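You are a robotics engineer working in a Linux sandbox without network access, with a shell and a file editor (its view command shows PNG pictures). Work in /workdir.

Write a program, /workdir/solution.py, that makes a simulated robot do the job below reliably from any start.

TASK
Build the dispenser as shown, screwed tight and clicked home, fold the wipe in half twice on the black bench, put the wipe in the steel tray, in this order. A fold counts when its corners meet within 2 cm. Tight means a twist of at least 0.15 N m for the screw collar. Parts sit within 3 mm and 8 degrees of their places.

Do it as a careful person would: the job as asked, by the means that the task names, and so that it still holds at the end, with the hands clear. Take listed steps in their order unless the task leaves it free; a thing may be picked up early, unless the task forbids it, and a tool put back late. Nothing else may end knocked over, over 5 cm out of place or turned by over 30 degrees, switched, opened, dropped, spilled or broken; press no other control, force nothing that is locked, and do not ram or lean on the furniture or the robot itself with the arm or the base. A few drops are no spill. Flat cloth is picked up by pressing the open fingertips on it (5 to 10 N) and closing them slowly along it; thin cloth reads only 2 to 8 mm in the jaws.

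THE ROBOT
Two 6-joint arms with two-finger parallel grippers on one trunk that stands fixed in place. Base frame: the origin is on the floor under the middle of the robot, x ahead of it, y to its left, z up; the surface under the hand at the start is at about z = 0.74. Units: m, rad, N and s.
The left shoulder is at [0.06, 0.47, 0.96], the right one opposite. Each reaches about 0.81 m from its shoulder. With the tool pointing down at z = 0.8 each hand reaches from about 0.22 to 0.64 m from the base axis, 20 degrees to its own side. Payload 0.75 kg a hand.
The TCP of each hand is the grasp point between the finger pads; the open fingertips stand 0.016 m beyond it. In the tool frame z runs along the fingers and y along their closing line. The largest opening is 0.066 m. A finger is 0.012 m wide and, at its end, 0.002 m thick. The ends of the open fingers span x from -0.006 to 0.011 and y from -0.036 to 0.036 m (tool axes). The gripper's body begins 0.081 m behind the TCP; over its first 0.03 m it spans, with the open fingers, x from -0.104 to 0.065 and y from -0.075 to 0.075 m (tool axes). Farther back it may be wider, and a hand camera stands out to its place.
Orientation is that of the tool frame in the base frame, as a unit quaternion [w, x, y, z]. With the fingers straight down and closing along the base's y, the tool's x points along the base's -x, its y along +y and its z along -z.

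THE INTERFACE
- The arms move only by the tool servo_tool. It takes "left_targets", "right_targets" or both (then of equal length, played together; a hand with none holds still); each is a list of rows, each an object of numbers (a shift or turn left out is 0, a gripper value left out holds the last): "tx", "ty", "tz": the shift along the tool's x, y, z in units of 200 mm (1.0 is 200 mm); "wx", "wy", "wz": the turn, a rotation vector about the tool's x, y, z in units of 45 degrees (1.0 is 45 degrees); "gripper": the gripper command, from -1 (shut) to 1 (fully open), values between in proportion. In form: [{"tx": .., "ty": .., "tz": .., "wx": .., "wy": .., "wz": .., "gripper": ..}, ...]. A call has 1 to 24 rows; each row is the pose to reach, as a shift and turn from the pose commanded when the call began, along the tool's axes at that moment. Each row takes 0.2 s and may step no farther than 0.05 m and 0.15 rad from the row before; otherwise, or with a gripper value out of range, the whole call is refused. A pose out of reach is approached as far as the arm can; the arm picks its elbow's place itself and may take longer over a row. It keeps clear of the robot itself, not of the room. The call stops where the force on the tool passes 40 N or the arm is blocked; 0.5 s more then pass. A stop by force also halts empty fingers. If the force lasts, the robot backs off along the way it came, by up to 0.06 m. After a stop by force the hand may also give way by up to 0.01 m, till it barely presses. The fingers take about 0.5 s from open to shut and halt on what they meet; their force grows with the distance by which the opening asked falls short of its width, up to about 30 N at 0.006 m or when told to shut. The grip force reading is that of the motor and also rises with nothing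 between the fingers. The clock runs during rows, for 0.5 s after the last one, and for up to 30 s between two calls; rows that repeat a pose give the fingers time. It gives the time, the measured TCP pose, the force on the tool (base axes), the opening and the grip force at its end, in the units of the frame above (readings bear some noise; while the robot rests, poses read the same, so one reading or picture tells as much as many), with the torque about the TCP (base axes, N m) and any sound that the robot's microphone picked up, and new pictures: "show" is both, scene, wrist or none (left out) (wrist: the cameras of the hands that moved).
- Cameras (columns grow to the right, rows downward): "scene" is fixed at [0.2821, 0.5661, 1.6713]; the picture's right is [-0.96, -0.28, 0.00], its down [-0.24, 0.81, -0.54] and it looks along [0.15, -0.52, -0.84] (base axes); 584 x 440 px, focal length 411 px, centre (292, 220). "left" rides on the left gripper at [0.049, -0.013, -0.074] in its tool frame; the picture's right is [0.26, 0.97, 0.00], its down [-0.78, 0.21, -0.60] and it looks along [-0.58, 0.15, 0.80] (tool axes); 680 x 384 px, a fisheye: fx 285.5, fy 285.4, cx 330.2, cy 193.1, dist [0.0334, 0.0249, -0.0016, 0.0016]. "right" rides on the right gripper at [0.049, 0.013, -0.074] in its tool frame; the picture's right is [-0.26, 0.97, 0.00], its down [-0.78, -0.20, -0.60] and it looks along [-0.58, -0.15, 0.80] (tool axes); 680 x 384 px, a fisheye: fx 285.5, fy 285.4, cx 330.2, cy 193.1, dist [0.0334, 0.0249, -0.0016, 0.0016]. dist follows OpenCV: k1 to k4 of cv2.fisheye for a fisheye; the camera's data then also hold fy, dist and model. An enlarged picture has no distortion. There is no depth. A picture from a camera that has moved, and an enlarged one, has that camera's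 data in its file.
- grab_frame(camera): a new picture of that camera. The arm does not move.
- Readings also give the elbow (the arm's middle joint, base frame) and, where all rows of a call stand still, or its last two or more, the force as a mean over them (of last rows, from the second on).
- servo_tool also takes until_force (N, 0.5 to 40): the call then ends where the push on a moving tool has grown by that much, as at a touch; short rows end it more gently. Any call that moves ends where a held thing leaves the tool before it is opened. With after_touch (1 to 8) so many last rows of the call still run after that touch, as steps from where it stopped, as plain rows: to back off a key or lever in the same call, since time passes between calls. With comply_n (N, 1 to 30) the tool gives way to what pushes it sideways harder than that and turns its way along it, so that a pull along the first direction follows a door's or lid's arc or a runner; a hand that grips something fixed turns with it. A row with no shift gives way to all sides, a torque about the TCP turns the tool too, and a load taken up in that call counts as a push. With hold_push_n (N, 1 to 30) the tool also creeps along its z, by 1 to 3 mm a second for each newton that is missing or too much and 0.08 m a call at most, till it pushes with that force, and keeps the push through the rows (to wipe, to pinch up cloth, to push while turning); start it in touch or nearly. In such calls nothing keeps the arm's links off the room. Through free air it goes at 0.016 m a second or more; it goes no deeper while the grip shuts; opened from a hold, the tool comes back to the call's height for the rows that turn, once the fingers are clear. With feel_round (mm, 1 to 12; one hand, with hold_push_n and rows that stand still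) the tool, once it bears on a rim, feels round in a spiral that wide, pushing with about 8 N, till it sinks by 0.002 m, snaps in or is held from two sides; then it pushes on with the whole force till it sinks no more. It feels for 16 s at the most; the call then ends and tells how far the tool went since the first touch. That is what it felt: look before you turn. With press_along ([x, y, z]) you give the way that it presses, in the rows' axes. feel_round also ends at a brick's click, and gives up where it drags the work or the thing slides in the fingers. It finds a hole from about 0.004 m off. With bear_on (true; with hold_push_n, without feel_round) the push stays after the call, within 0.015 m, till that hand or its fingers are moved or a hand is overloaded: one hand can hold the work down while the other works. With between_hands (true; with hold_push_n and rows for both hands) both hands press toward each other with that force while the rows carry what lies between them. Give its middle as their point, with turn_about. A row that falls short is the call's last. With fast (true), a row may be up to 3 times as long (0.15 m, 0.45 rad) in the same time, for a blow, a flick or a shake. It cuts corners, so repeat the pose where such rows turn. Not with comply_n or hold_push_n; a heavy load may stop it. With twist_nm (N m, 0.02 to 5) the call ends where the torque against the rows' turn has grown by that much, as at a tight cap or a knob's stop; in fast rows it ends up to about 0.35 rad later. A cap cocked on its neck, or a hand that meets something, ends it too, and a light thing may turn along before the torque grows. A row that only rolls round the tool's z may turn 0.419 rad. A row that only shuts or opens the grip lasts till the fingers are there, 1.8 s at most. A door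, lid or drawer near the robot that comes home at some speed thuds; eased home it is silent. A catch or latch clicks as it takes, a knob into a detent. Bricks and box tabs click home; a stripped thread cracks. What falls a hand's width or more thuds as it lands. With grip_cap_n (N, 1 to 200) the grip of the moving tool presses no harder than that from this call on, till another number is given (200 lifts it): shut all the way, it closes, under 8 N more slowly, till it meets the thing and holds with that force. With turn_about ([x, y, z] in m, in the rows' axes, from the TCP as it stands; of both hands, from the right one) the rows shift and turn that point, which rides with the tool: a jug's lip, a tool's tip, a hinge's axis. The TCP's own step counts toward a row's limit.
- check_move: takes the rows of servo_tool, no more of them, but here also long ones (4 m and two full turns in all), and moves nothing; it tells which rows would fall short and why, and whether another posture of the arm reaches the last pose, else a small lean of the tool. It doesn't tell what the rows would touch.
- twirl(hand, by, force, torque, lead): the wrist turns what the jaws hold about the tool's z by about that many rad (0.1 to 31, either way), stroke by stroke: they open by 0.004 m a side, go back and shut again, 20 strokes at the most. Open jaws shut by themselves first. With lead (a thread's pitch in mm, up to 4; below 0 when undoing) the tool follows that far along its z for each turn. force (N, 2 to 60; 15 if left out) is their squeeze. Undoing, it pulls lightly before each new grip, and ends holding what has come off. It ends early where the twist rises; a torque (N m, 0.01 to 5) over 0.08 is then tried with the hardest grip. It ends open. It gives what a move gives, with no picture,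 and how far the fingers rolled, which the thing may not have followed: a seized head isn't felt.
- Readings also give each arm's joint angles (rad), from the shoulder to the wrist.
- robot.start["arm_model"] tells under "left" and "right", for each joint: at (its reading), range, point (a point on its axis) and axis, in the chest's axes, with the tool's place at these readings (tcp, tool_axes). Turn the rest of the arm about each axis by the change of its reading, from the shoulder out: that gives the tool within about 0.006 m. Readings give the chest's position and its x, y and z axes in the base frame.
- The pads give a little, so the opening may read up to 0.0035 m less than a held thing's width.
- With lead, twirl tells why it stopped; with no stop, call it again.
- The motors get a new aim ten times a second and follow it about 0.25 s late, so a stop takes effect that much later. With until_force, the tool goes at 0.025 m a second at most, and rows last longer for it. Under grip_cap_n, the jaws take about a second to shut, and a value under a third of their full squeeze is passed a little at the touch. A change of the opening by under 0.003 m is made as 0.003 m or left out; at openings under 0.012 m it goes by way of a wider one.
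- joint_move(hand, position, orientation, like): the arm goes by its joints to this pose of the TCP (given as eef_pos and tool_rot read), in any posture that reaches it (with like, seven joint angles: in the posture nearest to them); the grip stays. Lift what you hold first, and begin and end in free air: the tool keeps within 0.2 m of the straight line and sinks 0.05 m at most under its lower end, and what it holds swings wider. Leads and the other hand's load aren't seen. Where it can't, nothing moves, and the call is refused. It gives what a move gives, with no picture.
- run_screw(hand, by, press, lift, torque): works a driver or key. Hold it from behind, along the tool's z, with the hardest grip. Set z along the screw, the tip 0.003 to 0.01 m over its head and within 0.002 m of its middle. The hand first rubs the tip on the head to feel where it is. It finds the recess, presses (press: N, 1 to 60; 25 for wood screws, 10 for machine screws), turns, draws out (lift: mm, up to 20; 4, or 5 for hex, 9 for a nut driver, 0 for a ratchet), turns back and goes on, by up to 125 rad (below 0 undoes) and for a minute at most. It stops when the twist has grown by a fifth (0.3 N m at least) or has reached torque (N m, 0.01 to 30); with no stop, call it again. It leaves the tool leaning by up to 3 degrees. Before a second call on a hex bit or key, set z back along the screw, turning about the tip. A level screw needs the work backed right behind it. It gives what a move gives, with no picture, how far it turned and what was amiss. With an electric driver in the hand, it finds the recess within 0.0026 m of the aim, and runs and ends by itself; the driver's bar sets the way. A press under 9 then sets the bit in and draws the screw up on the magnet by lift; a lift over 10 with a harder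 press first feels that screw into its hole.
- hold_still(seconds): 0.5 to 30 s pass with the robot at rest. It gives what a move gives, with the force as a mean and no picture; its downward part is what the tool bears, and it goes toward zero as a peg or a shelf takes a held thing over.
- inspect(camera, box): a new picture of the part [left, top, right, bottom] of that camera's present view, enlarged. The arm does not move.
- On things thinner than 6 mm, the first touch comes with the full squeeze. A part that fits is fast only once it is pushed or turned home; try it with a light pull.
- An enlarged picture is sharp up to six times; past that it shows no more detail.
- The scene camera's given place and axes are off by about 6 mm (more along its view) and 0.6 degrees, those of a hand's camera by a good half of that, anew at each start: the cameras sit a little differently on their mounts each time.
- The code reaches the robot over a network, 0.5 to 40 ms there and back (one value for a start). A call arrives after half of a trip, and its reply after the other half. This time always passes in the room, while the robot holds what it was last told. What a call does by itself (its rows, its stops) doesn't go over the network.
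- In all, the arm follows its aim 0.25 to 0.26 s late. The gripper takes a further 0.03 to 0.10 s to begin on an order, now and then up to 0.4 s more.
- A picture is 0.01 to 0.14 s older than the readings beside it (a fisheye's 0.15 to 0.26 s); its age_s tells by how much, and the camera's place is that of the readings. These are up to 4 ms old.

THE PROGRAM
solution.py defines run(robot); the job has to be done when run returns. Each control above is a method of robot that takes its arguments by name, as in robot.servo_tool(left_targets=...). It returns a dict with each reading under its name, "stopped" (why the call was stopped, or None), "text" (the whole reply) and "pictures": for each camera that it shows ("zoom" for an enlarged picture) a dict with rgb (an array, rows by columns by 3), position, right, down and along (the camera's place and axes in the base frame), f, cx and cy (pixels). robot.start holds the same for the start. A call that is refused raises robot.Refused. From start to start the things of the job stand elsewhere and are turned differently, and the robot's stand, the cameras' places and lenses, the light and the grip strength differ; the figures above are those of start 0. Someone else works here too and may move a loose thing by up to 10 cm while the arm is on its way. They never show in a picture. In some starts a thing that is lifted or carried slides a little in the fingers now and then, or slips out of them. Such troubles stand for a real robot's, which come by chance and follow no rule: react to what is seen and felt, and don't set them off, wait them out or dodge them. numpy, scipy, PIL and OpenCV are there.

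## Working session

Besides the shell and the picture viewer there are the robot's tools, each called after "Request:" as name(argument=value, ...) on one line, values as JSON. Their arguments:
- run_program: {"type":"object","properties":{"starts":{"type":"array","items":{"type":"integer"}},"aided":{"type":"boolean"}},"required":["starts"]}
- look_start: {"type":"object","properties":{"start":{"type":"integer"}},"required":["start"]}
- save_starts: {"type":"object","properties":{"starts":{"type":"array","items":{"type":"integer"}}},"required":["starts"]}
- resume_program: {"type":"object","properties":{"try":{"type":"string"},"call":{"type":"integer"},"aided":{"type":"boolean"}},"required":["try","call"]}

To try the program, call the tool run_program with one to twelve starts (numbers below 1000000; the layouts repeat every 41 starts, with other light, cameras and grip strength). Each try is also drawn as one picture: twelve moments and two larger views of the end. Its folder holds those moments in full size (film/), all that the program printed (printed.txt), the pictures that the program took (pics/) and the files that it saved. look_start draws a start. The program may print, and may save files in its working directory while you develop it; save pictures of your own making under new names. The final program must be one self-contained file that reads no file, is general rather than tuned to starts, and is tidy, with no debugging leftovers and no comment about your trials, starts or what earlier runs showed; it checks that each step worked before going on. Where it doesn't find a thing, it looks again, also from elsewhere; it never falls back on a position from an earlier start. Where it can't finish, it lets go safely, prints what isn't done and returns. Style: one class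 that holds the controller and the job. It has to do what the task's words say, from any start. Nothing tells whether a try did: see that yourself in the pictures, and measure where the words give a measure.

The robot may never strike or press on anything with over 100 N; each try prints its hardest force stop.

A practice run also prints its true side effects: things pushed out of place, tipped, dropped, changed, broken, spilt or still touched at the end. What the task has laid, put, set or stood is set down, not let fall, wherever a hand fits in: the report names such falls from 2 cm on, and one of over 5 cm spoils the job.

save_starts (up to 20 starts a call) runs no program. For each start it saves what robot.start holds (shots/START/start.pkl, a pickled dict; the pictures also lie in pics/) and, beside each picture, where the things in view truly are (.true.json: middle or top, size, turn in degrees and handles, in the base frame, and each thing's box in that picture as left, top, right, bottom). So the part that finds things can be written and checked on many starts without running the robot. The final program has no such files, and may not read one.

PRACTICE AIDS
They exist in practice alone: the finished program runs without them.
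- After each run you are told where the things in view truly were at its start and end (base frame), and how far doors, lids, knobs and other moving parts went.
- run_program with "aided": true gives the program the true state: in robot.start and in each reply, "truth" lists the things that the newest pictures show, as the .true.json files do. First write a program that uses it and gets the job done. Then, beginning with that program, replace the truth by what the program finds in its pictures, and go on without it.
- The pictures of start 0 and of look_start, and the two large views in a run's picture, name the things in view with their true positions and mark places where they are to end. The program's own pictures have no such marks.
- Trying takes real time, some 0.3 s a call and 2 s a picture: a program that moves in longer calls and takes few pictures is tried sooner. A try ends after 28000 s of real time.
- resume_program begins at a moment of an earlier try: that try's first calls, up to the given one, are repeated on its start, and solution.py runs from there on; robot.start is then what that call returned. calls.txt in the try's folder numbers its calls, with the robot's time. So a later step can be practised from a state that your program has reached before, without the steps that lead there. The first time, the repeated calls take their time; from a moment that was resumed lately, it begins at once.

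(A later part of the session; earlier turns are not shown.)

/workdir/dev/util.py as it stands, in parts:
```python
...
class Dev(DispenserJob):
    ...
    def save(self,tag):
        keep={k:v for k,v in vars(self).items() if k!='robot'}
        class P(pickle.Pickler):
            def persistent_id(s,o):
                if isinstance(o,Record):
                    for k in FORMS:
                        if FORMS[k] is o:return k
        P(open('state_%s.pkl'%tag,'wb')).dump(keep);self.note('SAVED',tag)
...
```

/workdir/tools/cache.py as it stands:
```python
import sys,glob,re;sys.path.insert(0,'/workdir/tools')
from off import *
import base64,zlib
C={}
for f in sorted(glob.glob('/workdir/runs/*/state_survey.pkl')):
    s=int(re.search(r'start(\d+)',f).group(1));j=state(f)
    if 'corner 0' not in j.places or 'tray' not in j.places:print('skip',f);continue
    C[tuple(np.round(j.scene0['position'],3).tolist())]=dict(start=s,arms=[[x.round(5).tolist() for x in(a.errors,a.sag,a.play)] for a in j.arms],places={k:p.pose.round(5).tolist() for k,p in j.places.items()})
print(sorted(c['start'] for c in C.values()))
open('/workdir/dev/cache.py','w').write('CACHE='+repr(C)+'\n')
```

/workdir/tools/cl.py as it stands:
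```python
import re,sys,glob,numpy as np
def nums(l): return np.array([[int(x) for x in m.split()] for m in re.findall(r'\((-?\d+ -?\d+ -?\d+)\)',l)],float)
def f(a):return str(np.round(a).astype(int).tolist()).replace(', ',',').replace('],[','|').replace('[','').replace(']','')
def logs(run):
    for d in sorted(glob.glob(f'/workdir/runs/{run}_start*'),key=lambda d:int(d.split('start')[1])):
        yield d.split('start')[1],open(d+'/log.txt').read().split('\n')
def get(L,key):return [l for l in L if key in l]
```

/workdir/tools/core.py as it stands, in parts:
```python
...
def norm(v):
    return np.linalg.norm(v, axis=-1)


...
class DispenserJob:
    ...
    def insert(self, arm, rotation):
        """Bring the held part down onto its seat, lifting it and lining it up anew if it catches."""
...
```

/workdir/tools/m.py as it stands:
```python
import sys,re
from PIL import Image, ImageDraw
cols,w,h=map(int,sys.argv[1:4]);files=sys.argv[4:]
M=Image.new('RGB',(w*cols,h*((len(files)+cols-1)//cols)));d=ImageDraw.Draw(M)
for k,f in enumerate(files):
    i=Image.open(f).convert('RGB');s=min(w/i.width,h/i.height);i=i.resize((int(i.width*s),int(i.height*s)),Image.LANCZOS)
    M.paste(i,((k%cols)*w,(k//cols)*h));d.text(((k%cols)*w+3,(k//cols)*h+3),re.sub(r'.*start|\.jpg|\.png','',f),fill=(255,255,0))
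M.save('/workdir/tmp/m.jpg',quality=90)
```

View /workdir/tmp/m.jpg

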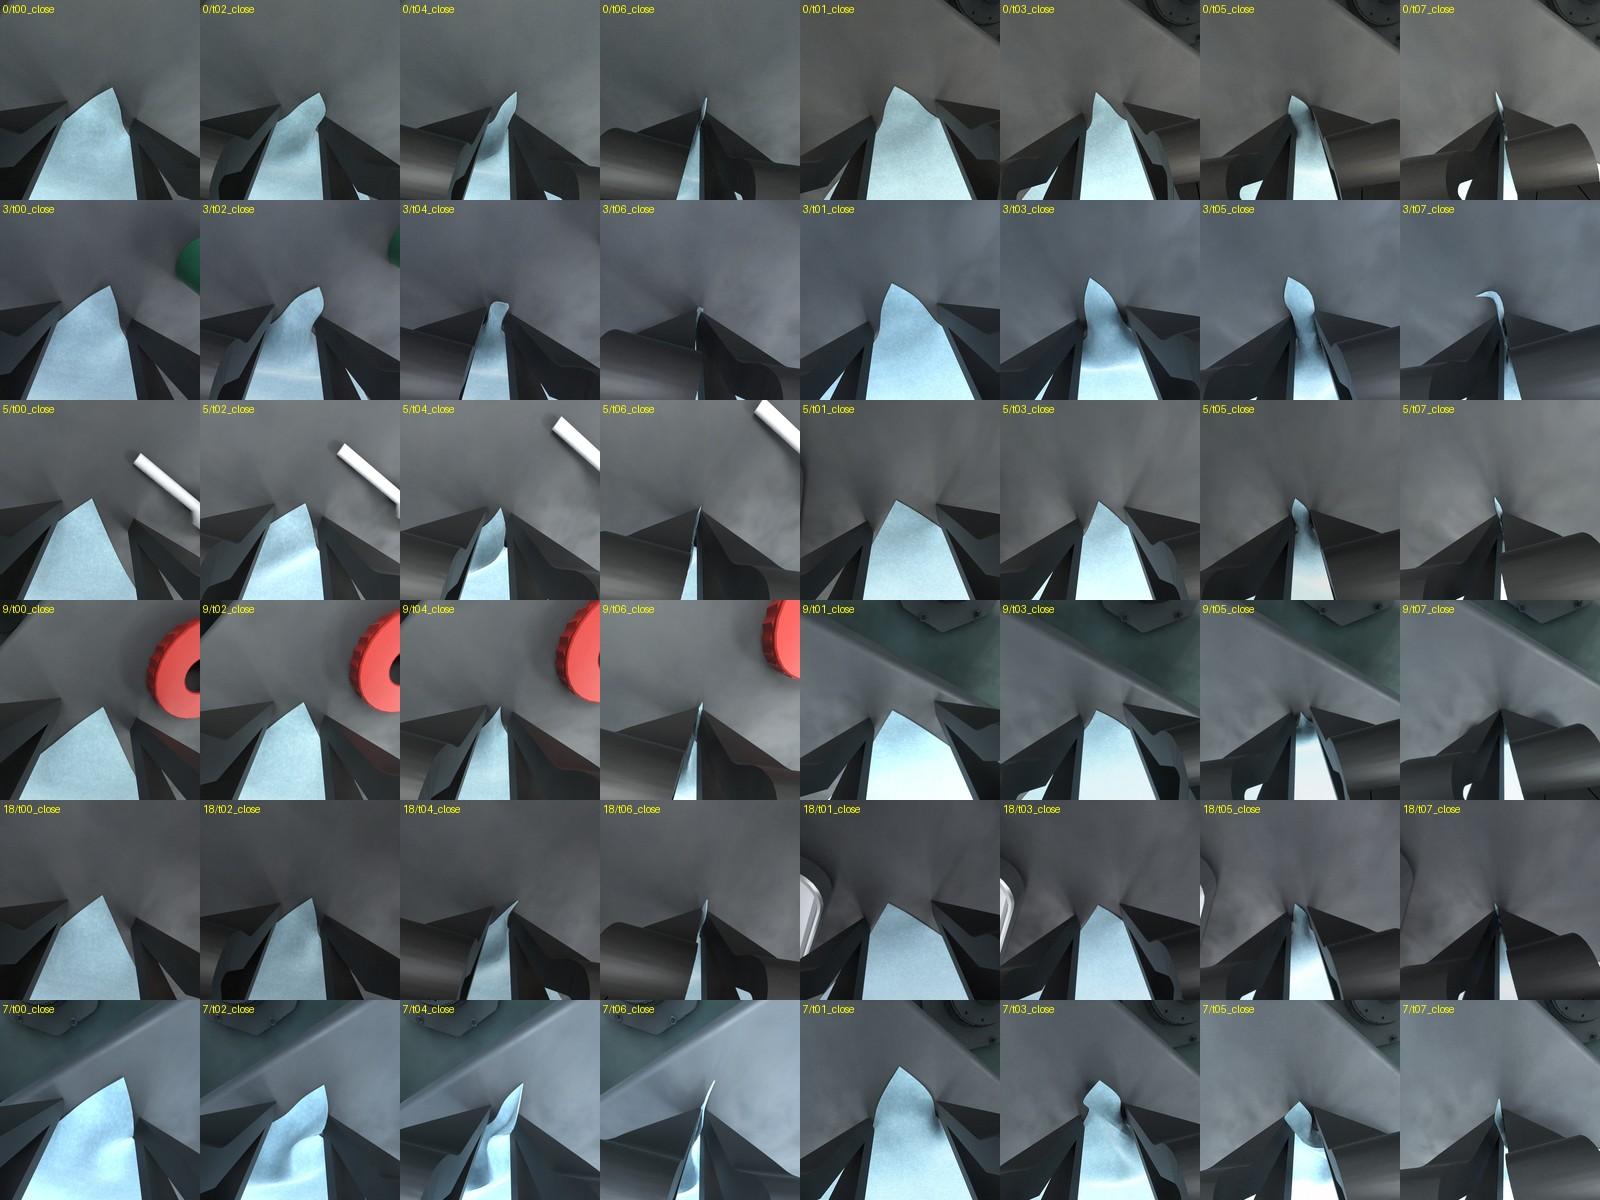

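```bash
cd /workdir; cat > tmp/d6.py <<'E'
import sys;sys.path.insert(0,'tools')
from cl import *
for r in('019','020'):
  for s,L in logs(r):
    o=[]
    for t in('top','drag','crease'):
        l=get(L,'WIPE '+t)
        if not l:continue
        c=nums(l[0]);z=np.argsort(c[:,2]);hi=c[sorted(z[2:])];lo=c[sorted(z[:2])];ey=hi[0]-hi[1];ey[2]=0;D=np.linalg.norm(ey);ey/=D;ex=np.cross(ey,[0,0,1])
        o.append(t+' D%d h%s '%(D,f(hi[:,2]))+f((lo-hi.mean(0)*[1,1,0])@np.array([ex,ey,[0,0,1]]).T))
    print(r,s,*o)
E
python tmp/d6.py; python tools/m.py 4 400 300 $(for s in 0 5 8 9 2 18; do ls runs/022_start$s/*_top.jpg | head -1; ls runs/022_start$s/*_crease.jpg | head -1; done); grep -h "force on the tool" -B2 runs/022_start{9,4,15}/log.txt | cut -c1-200 | head -20
```

```text
019 0 top D272 h316,337 9,-162,92|38,108,48
019 3 top D277 h321,317 -3,-127,47|35,165,89
019 5 top D274 h341,329 30,-155,78|12,146,80
019 9 top D266 h343,318 14,-146,72|23,153,83
019 12 top D260 h315,280 59,-163,96|49,138,89
019 18 top D281 h328,322 23,-155,72|21,144,75
020 0 top D277 h286,280 6,-151,11|52,146,24 drag D276 h199,190 -104,-149,1|-68,151,1 crease D275 h118,108 -163,-150,1|-134,152,1
020 3 top D278 h291,279 27,-154,13|-8,140,15 drag D276 h202,186 -86,-156,1|-100,137,1 crease D274 h122,102 -158,-162,1|-158,134,1
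020 5 top D274 h298,279 -13,-155,37|43,139,32 drag D275 h207,188 -74,-153,1|-75,149,1 crease D280 h125,106 -134,-151,1|-138,151,1
020 9 top D271 h281,271 17,-150,9|28,150,23 drag D272 h186,182 -103,-148,1|-81,154,1 crease D271 h102,102 -164,-146,1|-148,157,1
020 18 top D281 h288,273 -1,-147,5|37,149,19 drag D284 h196,185 -110,-143,1|-67,151,1 crease D283 h114,106 -174,-142,1|-129,152,1
23 50s WIPE close ((306 202 5) (285 -74 1) (571 -126 1) (604 175 1)) 0.7510 1.0000 #5
23 50s REL close ((5 2 3) (2 0 -4)) W 14.8 12.2 own 0 1
24 51s   !! servo_tool stopped in row 2 (left hand): the force on the tool passed its limit at 40 N (the readings are from after the stop); the commanded pose is now the measured one
--
43 70s settle [ 0.2 -0.6] -0.2483
45 72s touch right [0.2 2.3 4.2] [0.2 2.2 4.2] roll 0.0048 [1.8 2.2 6.4]
46 76s   !! servo_tool stopped in row 15 (left hand): the force on the tool passed its limit at 40 N (the readings are from after the stop); the commanded pose is now the measured one
--
95 150s settle [0.4 0.6] -0.4919
97 152s touch right [0.2 1.3 4.3] [0.2 1.3 4.3] roll 0.0038 [2.4 2.8 5.8]
98 154s   !! servo_tool stopped in row 8 (left hand): the force on the tool passed its limit at 40 N (the readings are from after the stop); the commanded pose is now the measured one
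99 156s   !! servo_tool stopped in row 7 (left hand): the force on the tool passed its limit at 40 N (the readings are from after the stop); the commanded pose is now the measured one
--
19 60s WIPE close ((284 126 1) (298 -173 1) (601 -166 1) (588 137 1)) 0.7420 1.0000 #3
19 60s REL close ((3 -4 0) (1 6 3)) W 30.2 31.0 own 0 1
20 62s   !! servo_tool stopped in row 5 (left hand): the force on the tool passed its limit at 40 N (the readings are from after the stop); the commanded pose is now the measured one
--
23 63s WIPE close ((289 110 1) (300 -162 1) (601 -165 1) (586 137 1)) 0.7580 1.0000 #5
23 63s REL close ((-3 1 0) (-2 3 3)) W 14.5 15.8 own 0 1
24 64s   !! servo_tool stopped in row 4 (right hand): the force on the tool passed its limit at 40 N (the readings are from after the stop); the commanded pose is now the measured one
```

View /workdir/tmp/m.jpg

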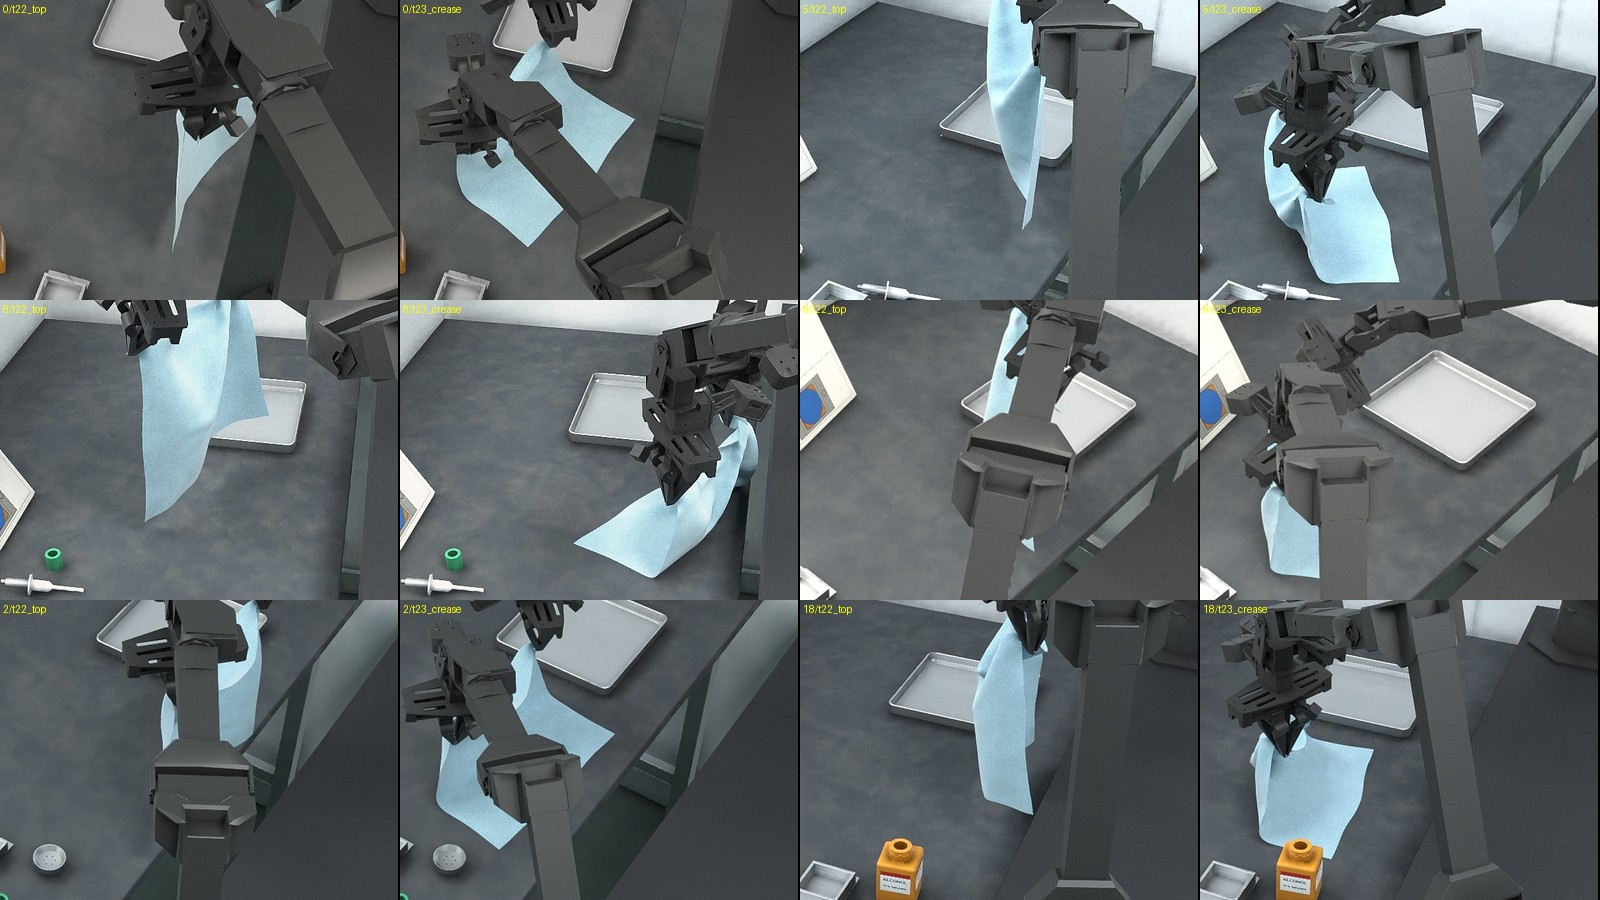

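```bash
cd /workdir; python - <<'E'
from PIL import Image
import numpy as np
fs=['0/t02','0/t04','0/t03','0/t05','3/t02','3/t05','5/t04','5/t05','7/t02','7/t04','7/t03','7/t05']
M=Image.new('RGB',(1600,1200))
for k,f in enumerate(fs):
    i=Image.open(f'runs/022_start{f}_close.jpg');w,h=i.size
    i=i.crop((int(w*.28),int(h*.36),int(w*.72),int(h*.8))).resize((400,400),Image.LANCZOS)
    M.paste(i,(k%4*400,k//4*400))
M.save('tmp/m.jpg',quality=92);print(w,h)
E
grep -h "REL close" runs/022_start{0,3,5,7}/log.txt; grep -h "WIPE close" runs/022_start{0,3}/log.txt
```

```text
680 680
20 47s REL close ((20 -3 2) (18 -3 -2)) W 45.0 45.7 own 0 1
23 49s REL close ((17 -8 -2) (15 -2 -2)) W 28.4 28.4 own 0 1
26 51s REL close ((17 -6 -3) (14 -1 0)) W 14.0 16.6 own 0 1
30 54s REL close ((15 0 5) (16 -2 0)) W 1.8 1.8 own 0 1
28 65s REL close ((21 0 3) (21 0 3)) W 45.0 43.6 own 0 1
31 67s REL close ((22 -6 0) (24 1 2)) W 29.5 30.2 own 0 1
34 69s REL close ((15 0 12) (25 2 3)) W 14.8 15.8 own 0 1
37 71s REL close ((11 1 13) (17 11 3)) W 2.2 1.8 own 0 1
22 53s REL close ((9 6 1) (12 -3 2)) W 45.6 44.4 own 0 1
25 55s REL close ((8 -3 1) (12 -4 2)) W 30.4 29.8 own 0 1
28 57s REL close ((5 -1 1) (14 -2 2)) W 15.4 12.6 own 0 1
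31 59s REL close ((6 -1 0) (15 -2 2)) W 2.0 2.3 own 0 1
16 50s REL close ((23 -5 -1) (27 -6 1)) W 45.2 44.8 own 0 1
19 53s REL close ((19 -8 -2) (24 -6 10)) W 28.1 29.6 own 0 1
22 56s REL close ((19 -6 -1) (15 -4 19)) W 13.7 14.4 own 0 1
25 62s REL close ((21 -1 3) (14 -3 13)) W 1.9 1.5 own 0 1
19 47s WIPE close ((306 125 5) (298 -173 1) (596 -193 1) (607 110 1)) 0.7460 1.0000 #0
20 47s WIPE close ((306 125 5) (298 -173 1) (596 -193 1) (607 110 1)) 0.7460 1.0000 #1
22 49s WIPE close ((313 125 1) (297 -166 1) (592 -193 1) (607 110 1)) 0.7520 1.0000 #2
23 49s WIPE close ((313 125 1) (297 -166 1) (592 -193 1) (607 110 1)) 0.7520 1.0000 #3
25 51s WIPE close ((313 123 0) (301 -166 3) (590 -193 1) (604 110 1)) 0.7560 0.9900 #4
26 51s WIPE close ((313 123 0) (301 -166 3) (590 -193 1) (604 110 1)) 0.7560 0.9900 #5
29 54s WIPE close ((313 116 8) (298 -164 3) (584 -194 1) (602 108 1)) 0.7610 0.9500 #6
30 54s WIPE close ((313 116 8) (298 -164 3) (584 -194 1) (602 108 1)) 0.7610 0.9500 #7
27 65s WIPE close ((328 133 4) (339 -162 1) (635 -168 1) (630 135 1)) 0.7460 1.0000 #0
28 65s WIPE close ((328 133 4) (339 -162 1) (635 -168 1) (630 135 1)) 0.7460 1.0000 #1
30 67s WIPE close ((337 131 2) (344 -158 1) (631 -168 1) (628 135 1)) 0.7570 0.9800 #2
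31 67s WIPE close ((337 131 2) (344 -158 1) (631 -168 1) (628 135 1)) 0.7570 0.9800 #3
33 69s WIPE close ((342 115 13) (348 -156 1) (629 -169 1) (626 134 1)) 0.7660 0.9500 #4
34 69s WIPE close ((342 115 13) (348 -156 1) (629 -169 1) (626 134 1)) 0.7660 0.9500 #5
36 71s WIPE close ((347 107 14) (367 -152 1) (626 -169 1) (624 133 1)) 0.7700 0.9000 #6
37 71s WIPE close ((347 107 14) (367 -152 1) (626 -169 1) (624 133 1)) 0.7700 0.9000 #7
```

View /workdir/tmp/m.jpg

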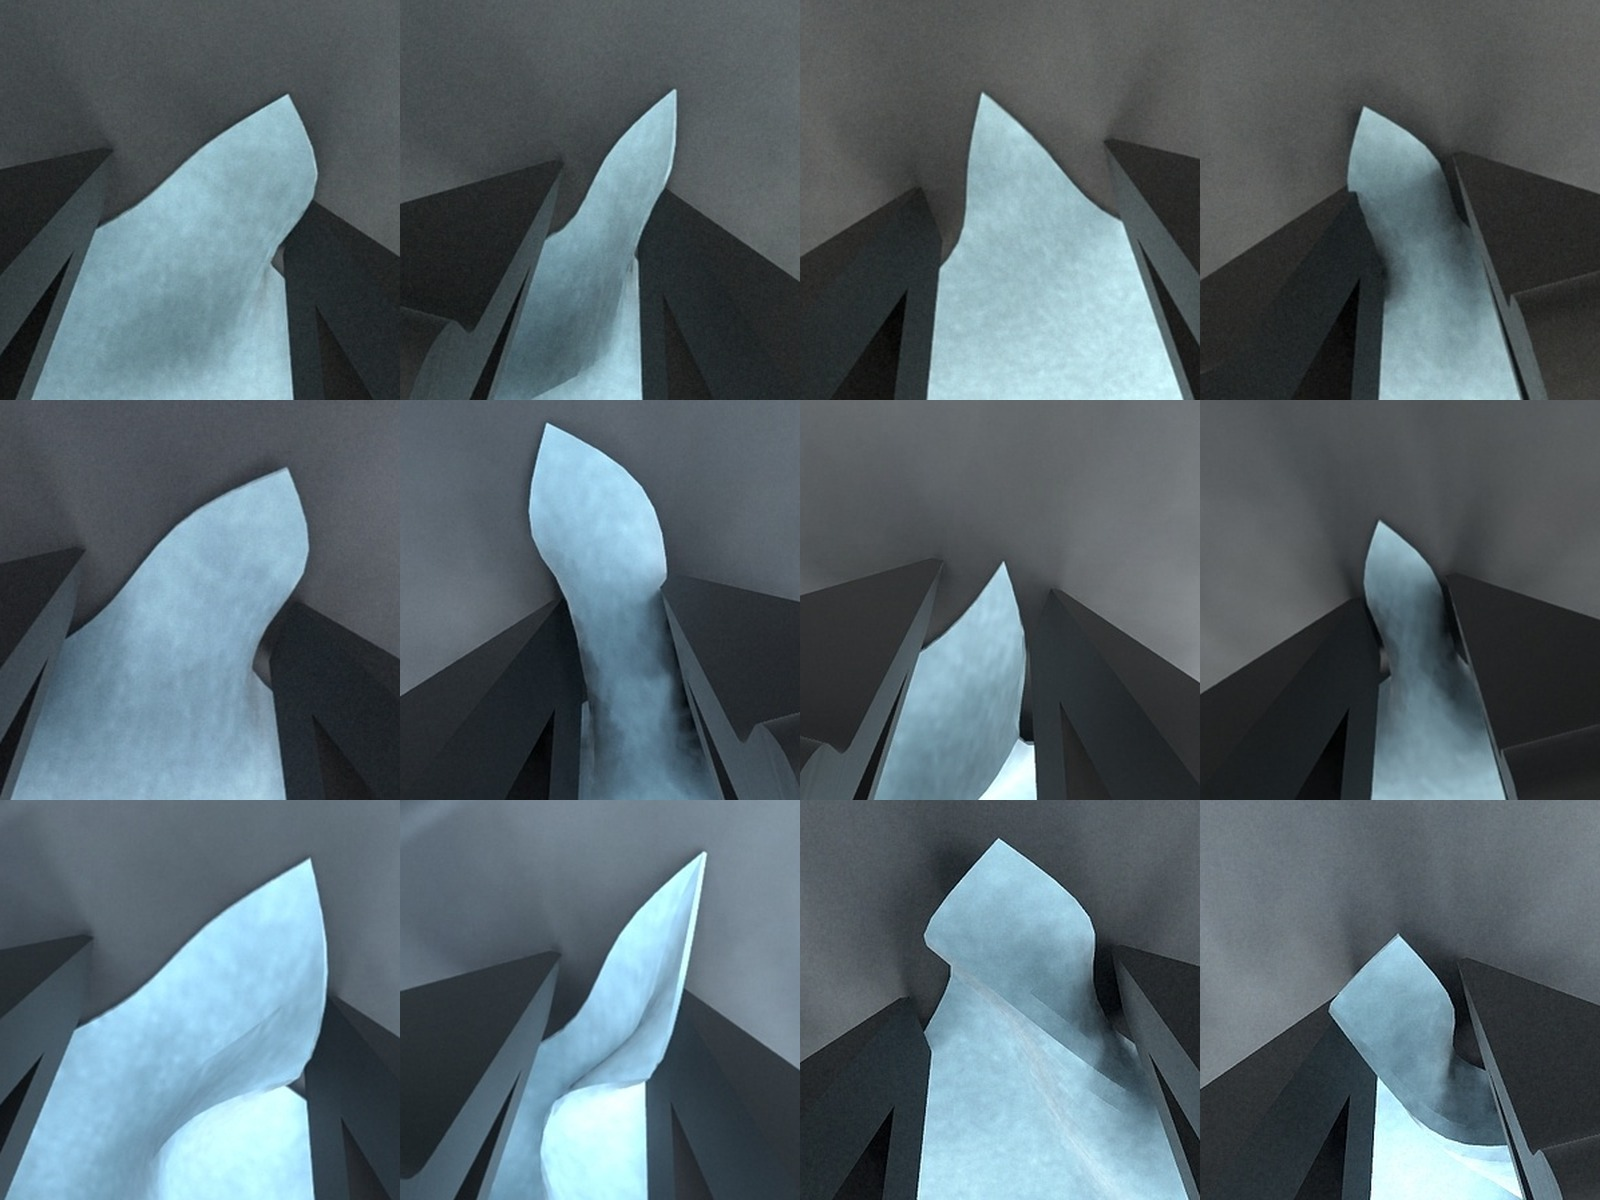

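```bash
cd /workdir; python tools/m.py 4 400 300 runs/022_start{3,7,9,10}/*_laid.jpg; grep -h "WIPE laid" runs/022_start{3,7,9,10}/log.txt
```

```text
44 76s WIPE laid ((328 122 16) (334 -169 2) (629 -169 1) (624 134 1)) 0.7560 1.0000 {} #10
60 97s WIPE laid ((332 122 18) (328 -165 2) (628 -169 1) (622 133 1)) 0.7580 1.0000 {} #13
77 120s WIPE laid ((330 122 18) (329 -160 2) (629 -169 1) (621 134 1)) 0.7580 1.0000 {} #16
95 143s WIPE laid ((326 120 17) (329 -162 3) (628 -169 1) (620 134 1)) 0.7570 1.0000 {} #19
32 68s WIPE laid ((276 146 3) (269 -151 5) (561 -149 1) (545 153 1)) 0.7610 0.9700 {} #10
48 94s WIPE laid ((285 155 3) (258 -140 2) (549 -154 1) (550 149 1)) 0.7630 0.9700 {} #13
64 116s WIPE laid ((308 162 9) (257 -120 1) (542 -156 1) (555 146 1)) 0.7620 0.9400 {} #16
80 137s WIPE laid ((321 164 14) (254 -111 1) (534 -159 1) (563 143 1)) 0.7690 0.9400 {} #19
36 60s WIPE laid ((306 211 6) (278 -78 1) (572 -124 1) (601 178 1)) 0.7500 1.0000 {} #10
56 84s WIPE laid ((301 212 7) (274 -79 3) (568 -122 1) (597 179 1)) 0.7520 1.0000 {} #13
72 113s WIPE laid ((294 210 3) (274 -64 31) (548 -127 1) (589 173 1)) 0.7710 0.9800 {} #16
88 140s WIPE laid ((285 216 4) (270 -76 4) (526 -129 1) (580 169 1)) 0.7590 0.9600 {} #19
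36 74s WIPE laid ((311 163 16) (297 -123 6) (594 -145 1) (603 158 1)) 0.7560 1.0000 {} #10
53 97s WIPE laid ((309 164 17) (293 -118 2) (588 -147 1) (602 156 1)) 0.7570 0.9900 {} #13
71 120s WIPE laid ((310 159 14) (289 -113 4) (588 -145 1) (597 157 1)) 0.7630 0.9800 {} #16
88 142s WIPE laid ((305 159 14) (286 -113 3) (584 -145 1) (594 157 1)) 0.7610 0.9800 {} #19
```

View /workdir/tmp/m.jpg

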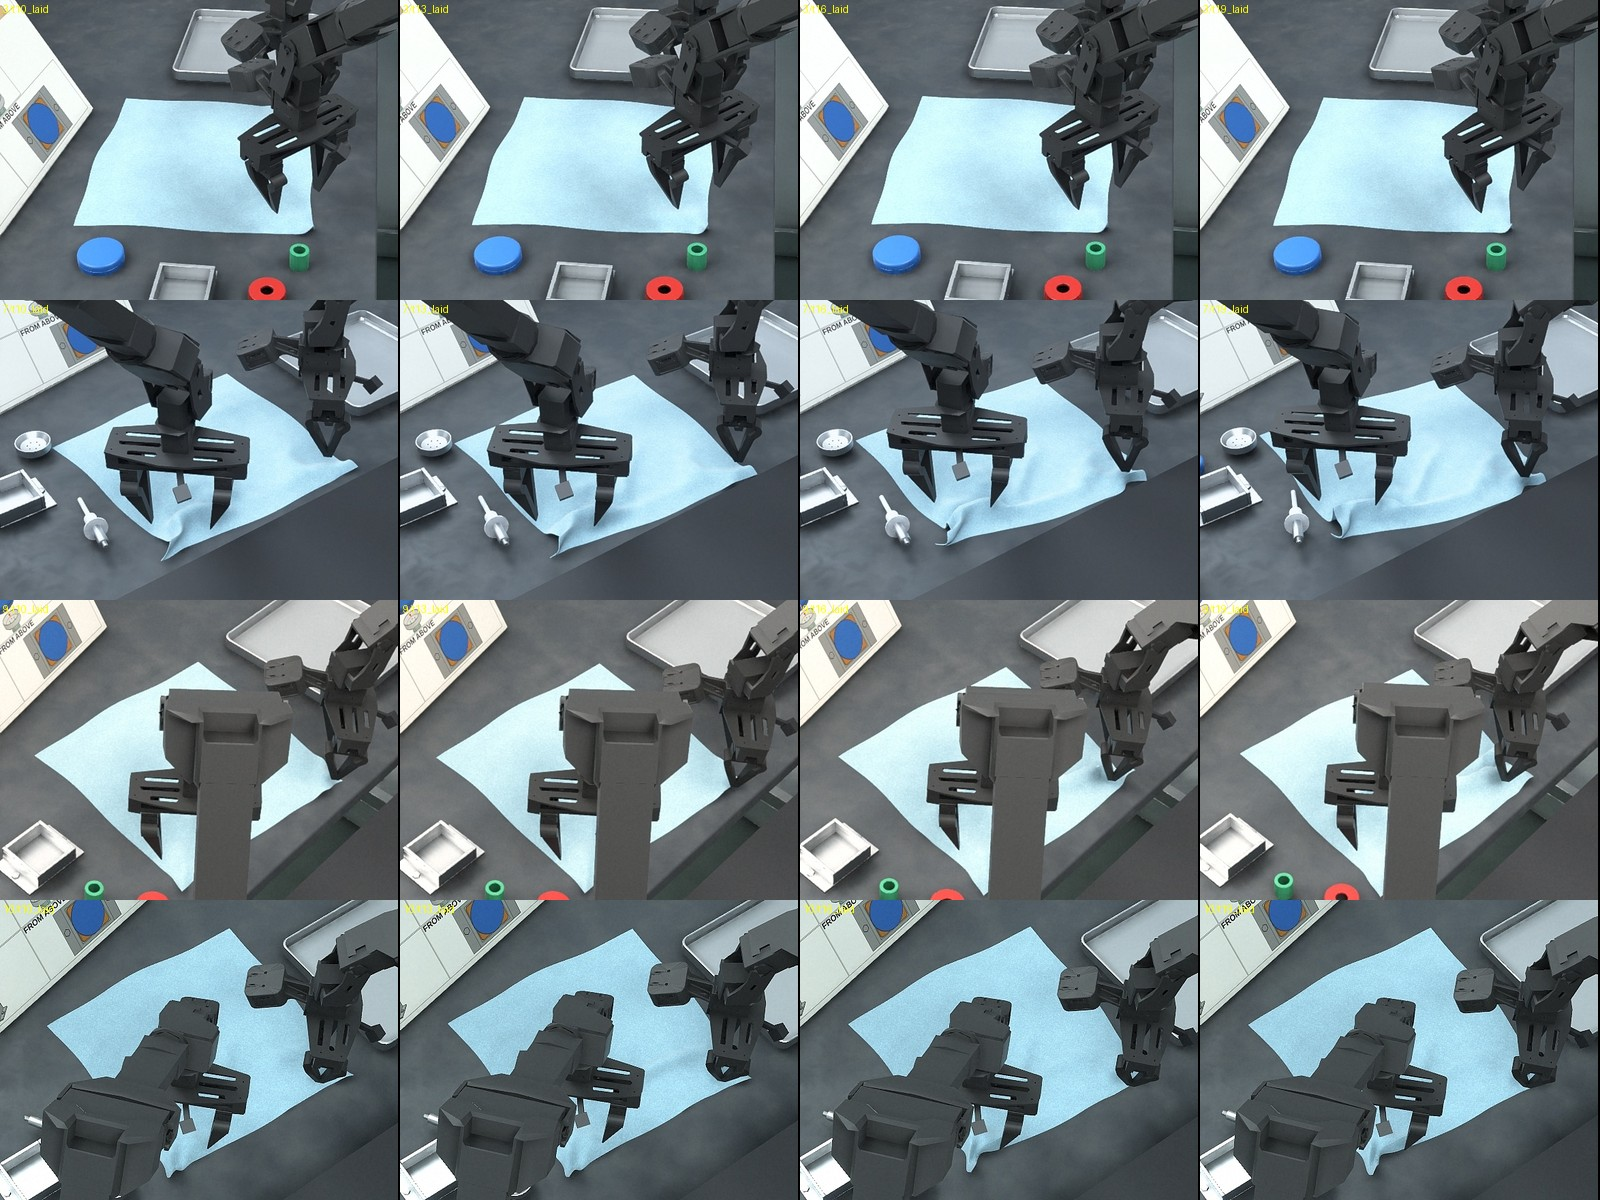

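```bash
cd /workdir; cat src/05_shapes.py | sed -n 1,72p; cat tools/ed.py; grep -n "def check_grip" -A16 src/60_build.py; grep -n "def seats" -A10 src/60_build.py
cp src/70_wipe.py tmp/70_wipe_021.py
```

```text
def ring(z, radius, half=(0, 0), centre=(0, 0), count=48):
    """A circle at height z, or a rectangle with corners of that radius; given in mm."""
    angles = (np.arange(count) + 0.5) * 2 * np.pi / count
    spokes = np.c_[np.cos(angles), np.sin(angles)]
    return np.c_[spokes * radius + np.sign(spokes) * half + centre, np.full(count, z)] / 1000


def lathe(*profile, half=(0, 0)):
    """Vertices of a convex body from (z, radius) pairs in mm."""
    return np.vstack([ring(z, radius, half) for z, radius in profile])


def block(xs, ys, zs):
    return np.array([[x, y, z] for x in xs for y in ys for z in zs]) / 1000


def faces(vertices):
    return np.unique(ConvexHull(vertices).equations.round(6), axis=0)


def surface_points(vertices, spacing):
    """Points spread over a convex body."""
    points = []
    for a, b, c in vertices[ConvexHull(vertices).simplices]:
        count = int(max(norm(b - a), norm(c - a)) / spacing) + 1
        points += [a + ((b - a) * i + (c - a) * k) / count for i in range(count + 1) for k in range(count + 1 - i)]
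    return np.array(points)[np.unique(np.round(np.array(points) / spacing), axis=0, return_index=True)[1]]


def shape(bodies, lines=(), sunk=(), mouth=None, middle=0.0, hue=None, marks=(), blur=1.2, sides=0,
          rest=np.eye(4)):
    """Convex bodies, the edges drawn on them, and edges seen only through a round mouth (z, radius).

    marks are loops inside which it is brighter or more coloured (1) or darker (-1), true to within blur.
    rest is its pose on a level surface; it then looks the same from so many sides (0: from all).
    """
    corners, middle = np.vstack([*bodies, *lines]), Z * middle / 1000
    size = norm(corners - middle).max()
    skin = np.vstack([surface_points(body, max(0.004, size / 14)) for body in bodies] or lines)
    return Record(bodies=bodies, faces=[faces(body) for body in bodies], lines=list(lines), sunk=list(sunk),
                  mouth=mouth, middle=middle, hue=hue, marks=marks, blur=blur / 1000, sides=sides, rest=rest,
                  corners=corners, size=size, skin=skin)


def depth_in(form, T, point):
    """How deep a point lies inside a shape at this pose; below zero it is outside."""
    local = np.r_[apply(inverse(T), point), 1]
    return max((-(planes @ local).max() for planes in form.faces), default=-1.0)


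def pierces(planes, points, eye, skin=0.00015, behind=0.0):
    """Which lines of sight, from the eye to the points and so far behind them, pass through a convex body."""
    way = eye - points
    height = points @ planes[:, :3].T + planes[:, 3] + skin
    slope = way @ planes[:, :3].T
    cut = -height / np.where(np.abs(slope) < 1e-12, 1e-12, slope)
    enter = np.maximum(np.where(slope <= -1e-12, cut, -np.inf).max(1), -behind / norm(way))
    leave = np.minimum(np.where(slope > -1e-12, cut, np.inf).min(1), 1.0)
    return enter < leave


def resample(loop, spacing):
    """Evenly spaced points and tangents along a closed polygon."""
    steps = np.roll(loop, -1, axis=0) - loop
    ends = np.cumsum(norm(steps))
    count = max(8, int(ends[-1] / spacing))
    along = (np.arange(count) + 0.5) * ends[-1] / count
    i = np.searchsorted(ends, along)
    tangents = unit(steps[i])
    return loop[i] + steps[i] - tangents * (ends[i] - along)[:, None], tangents
def sub(f,a,b):
    f='/workdir/'+f;s=open(f).read();assert s.count(a)==1,(f,a,s.count(a));open(f,'w').write(s.replace(a,b))
def method(f,name,text):
    """replace a whole method (or delete it if text is empty)"""
    import re
    f='/workdir/'+f;s=open(f).read()
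    m=re.search(r'(    @staticmethod\n)?    def %s\(.*?(?=\n    def |\n    @|\n    # -----|\Z)'%name,s,re.S);assert m,name
    t=text.strip('\n')
    open(f,'w').write(s[:m.start()]+t+'\n'+s[m.end():] if t else s[:m.start()-1]+s[m.end():])
88:    def check_grip(self, arm, reply):
89-        """End the attempt if the held part has left the fingers."""
90-        if arm.held and (arm.width < arm.held.span - 0.004 or 'left the tool' in str(reply['stopped'])):
91-            name, last = arm.held.name, self.tool(arm)[:3, 3]
92-            self.probe(name, 'slipped')  # dev
93-            self.let_go(arm, arm.held.opening)
94-            self.lose(name, 'slipped out of the fingers', last)
95-
96-    def find(self, name):
97-        """Look for a thing round the spot where it was last, then over all that side of the bench."""
98-        arm, views = self.left, []
99-        if name in self.missing:
100-            way = (self.missing[name] - arm.shoulder)[:2]
101-            spot = arm.shoulder[:2] + unit(way) * np.clip(norm(way) - 0.02, 0.3, 0.54)
102-            lean = np.clip((norm(way) - 0.42) * 2.2, 0.1, 0.6)
103-            views = self.tour(arm, [(*spot + 0.05 * side * heading(azimuth(way) + np.pi / 2)[:2], 0.9,
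104-                                     azimuth(way) + 0.8 * side, lean, azimuth(way)) for side in (-1, 0, 1)])
232:    def seats(self, name):
233-        """The poses in which a part may end."""
234-        nest = self.places['nest'].pose
235-        turns = azimuth(nest[:, 0]) + np.linspace(0, 2 * np.pi, 4 if name == 'bottle' else 24, endpoint=False)
236-        return [pose([*nest[:2, 3], self.level(name)], turn(Z * angle)) for angle in turns]
237-
238-    def plan_fitting(self, arm, name, source=None):
239-        source = self.places[name].pose if source is None else source
240-        return self.plan_transfer(arm, name, GRIPS[name][0], source, self.seats(name), STEPS[name].clear + 0.016, 1.5)
241-
242-    def awkward_parts(self, arm):
```

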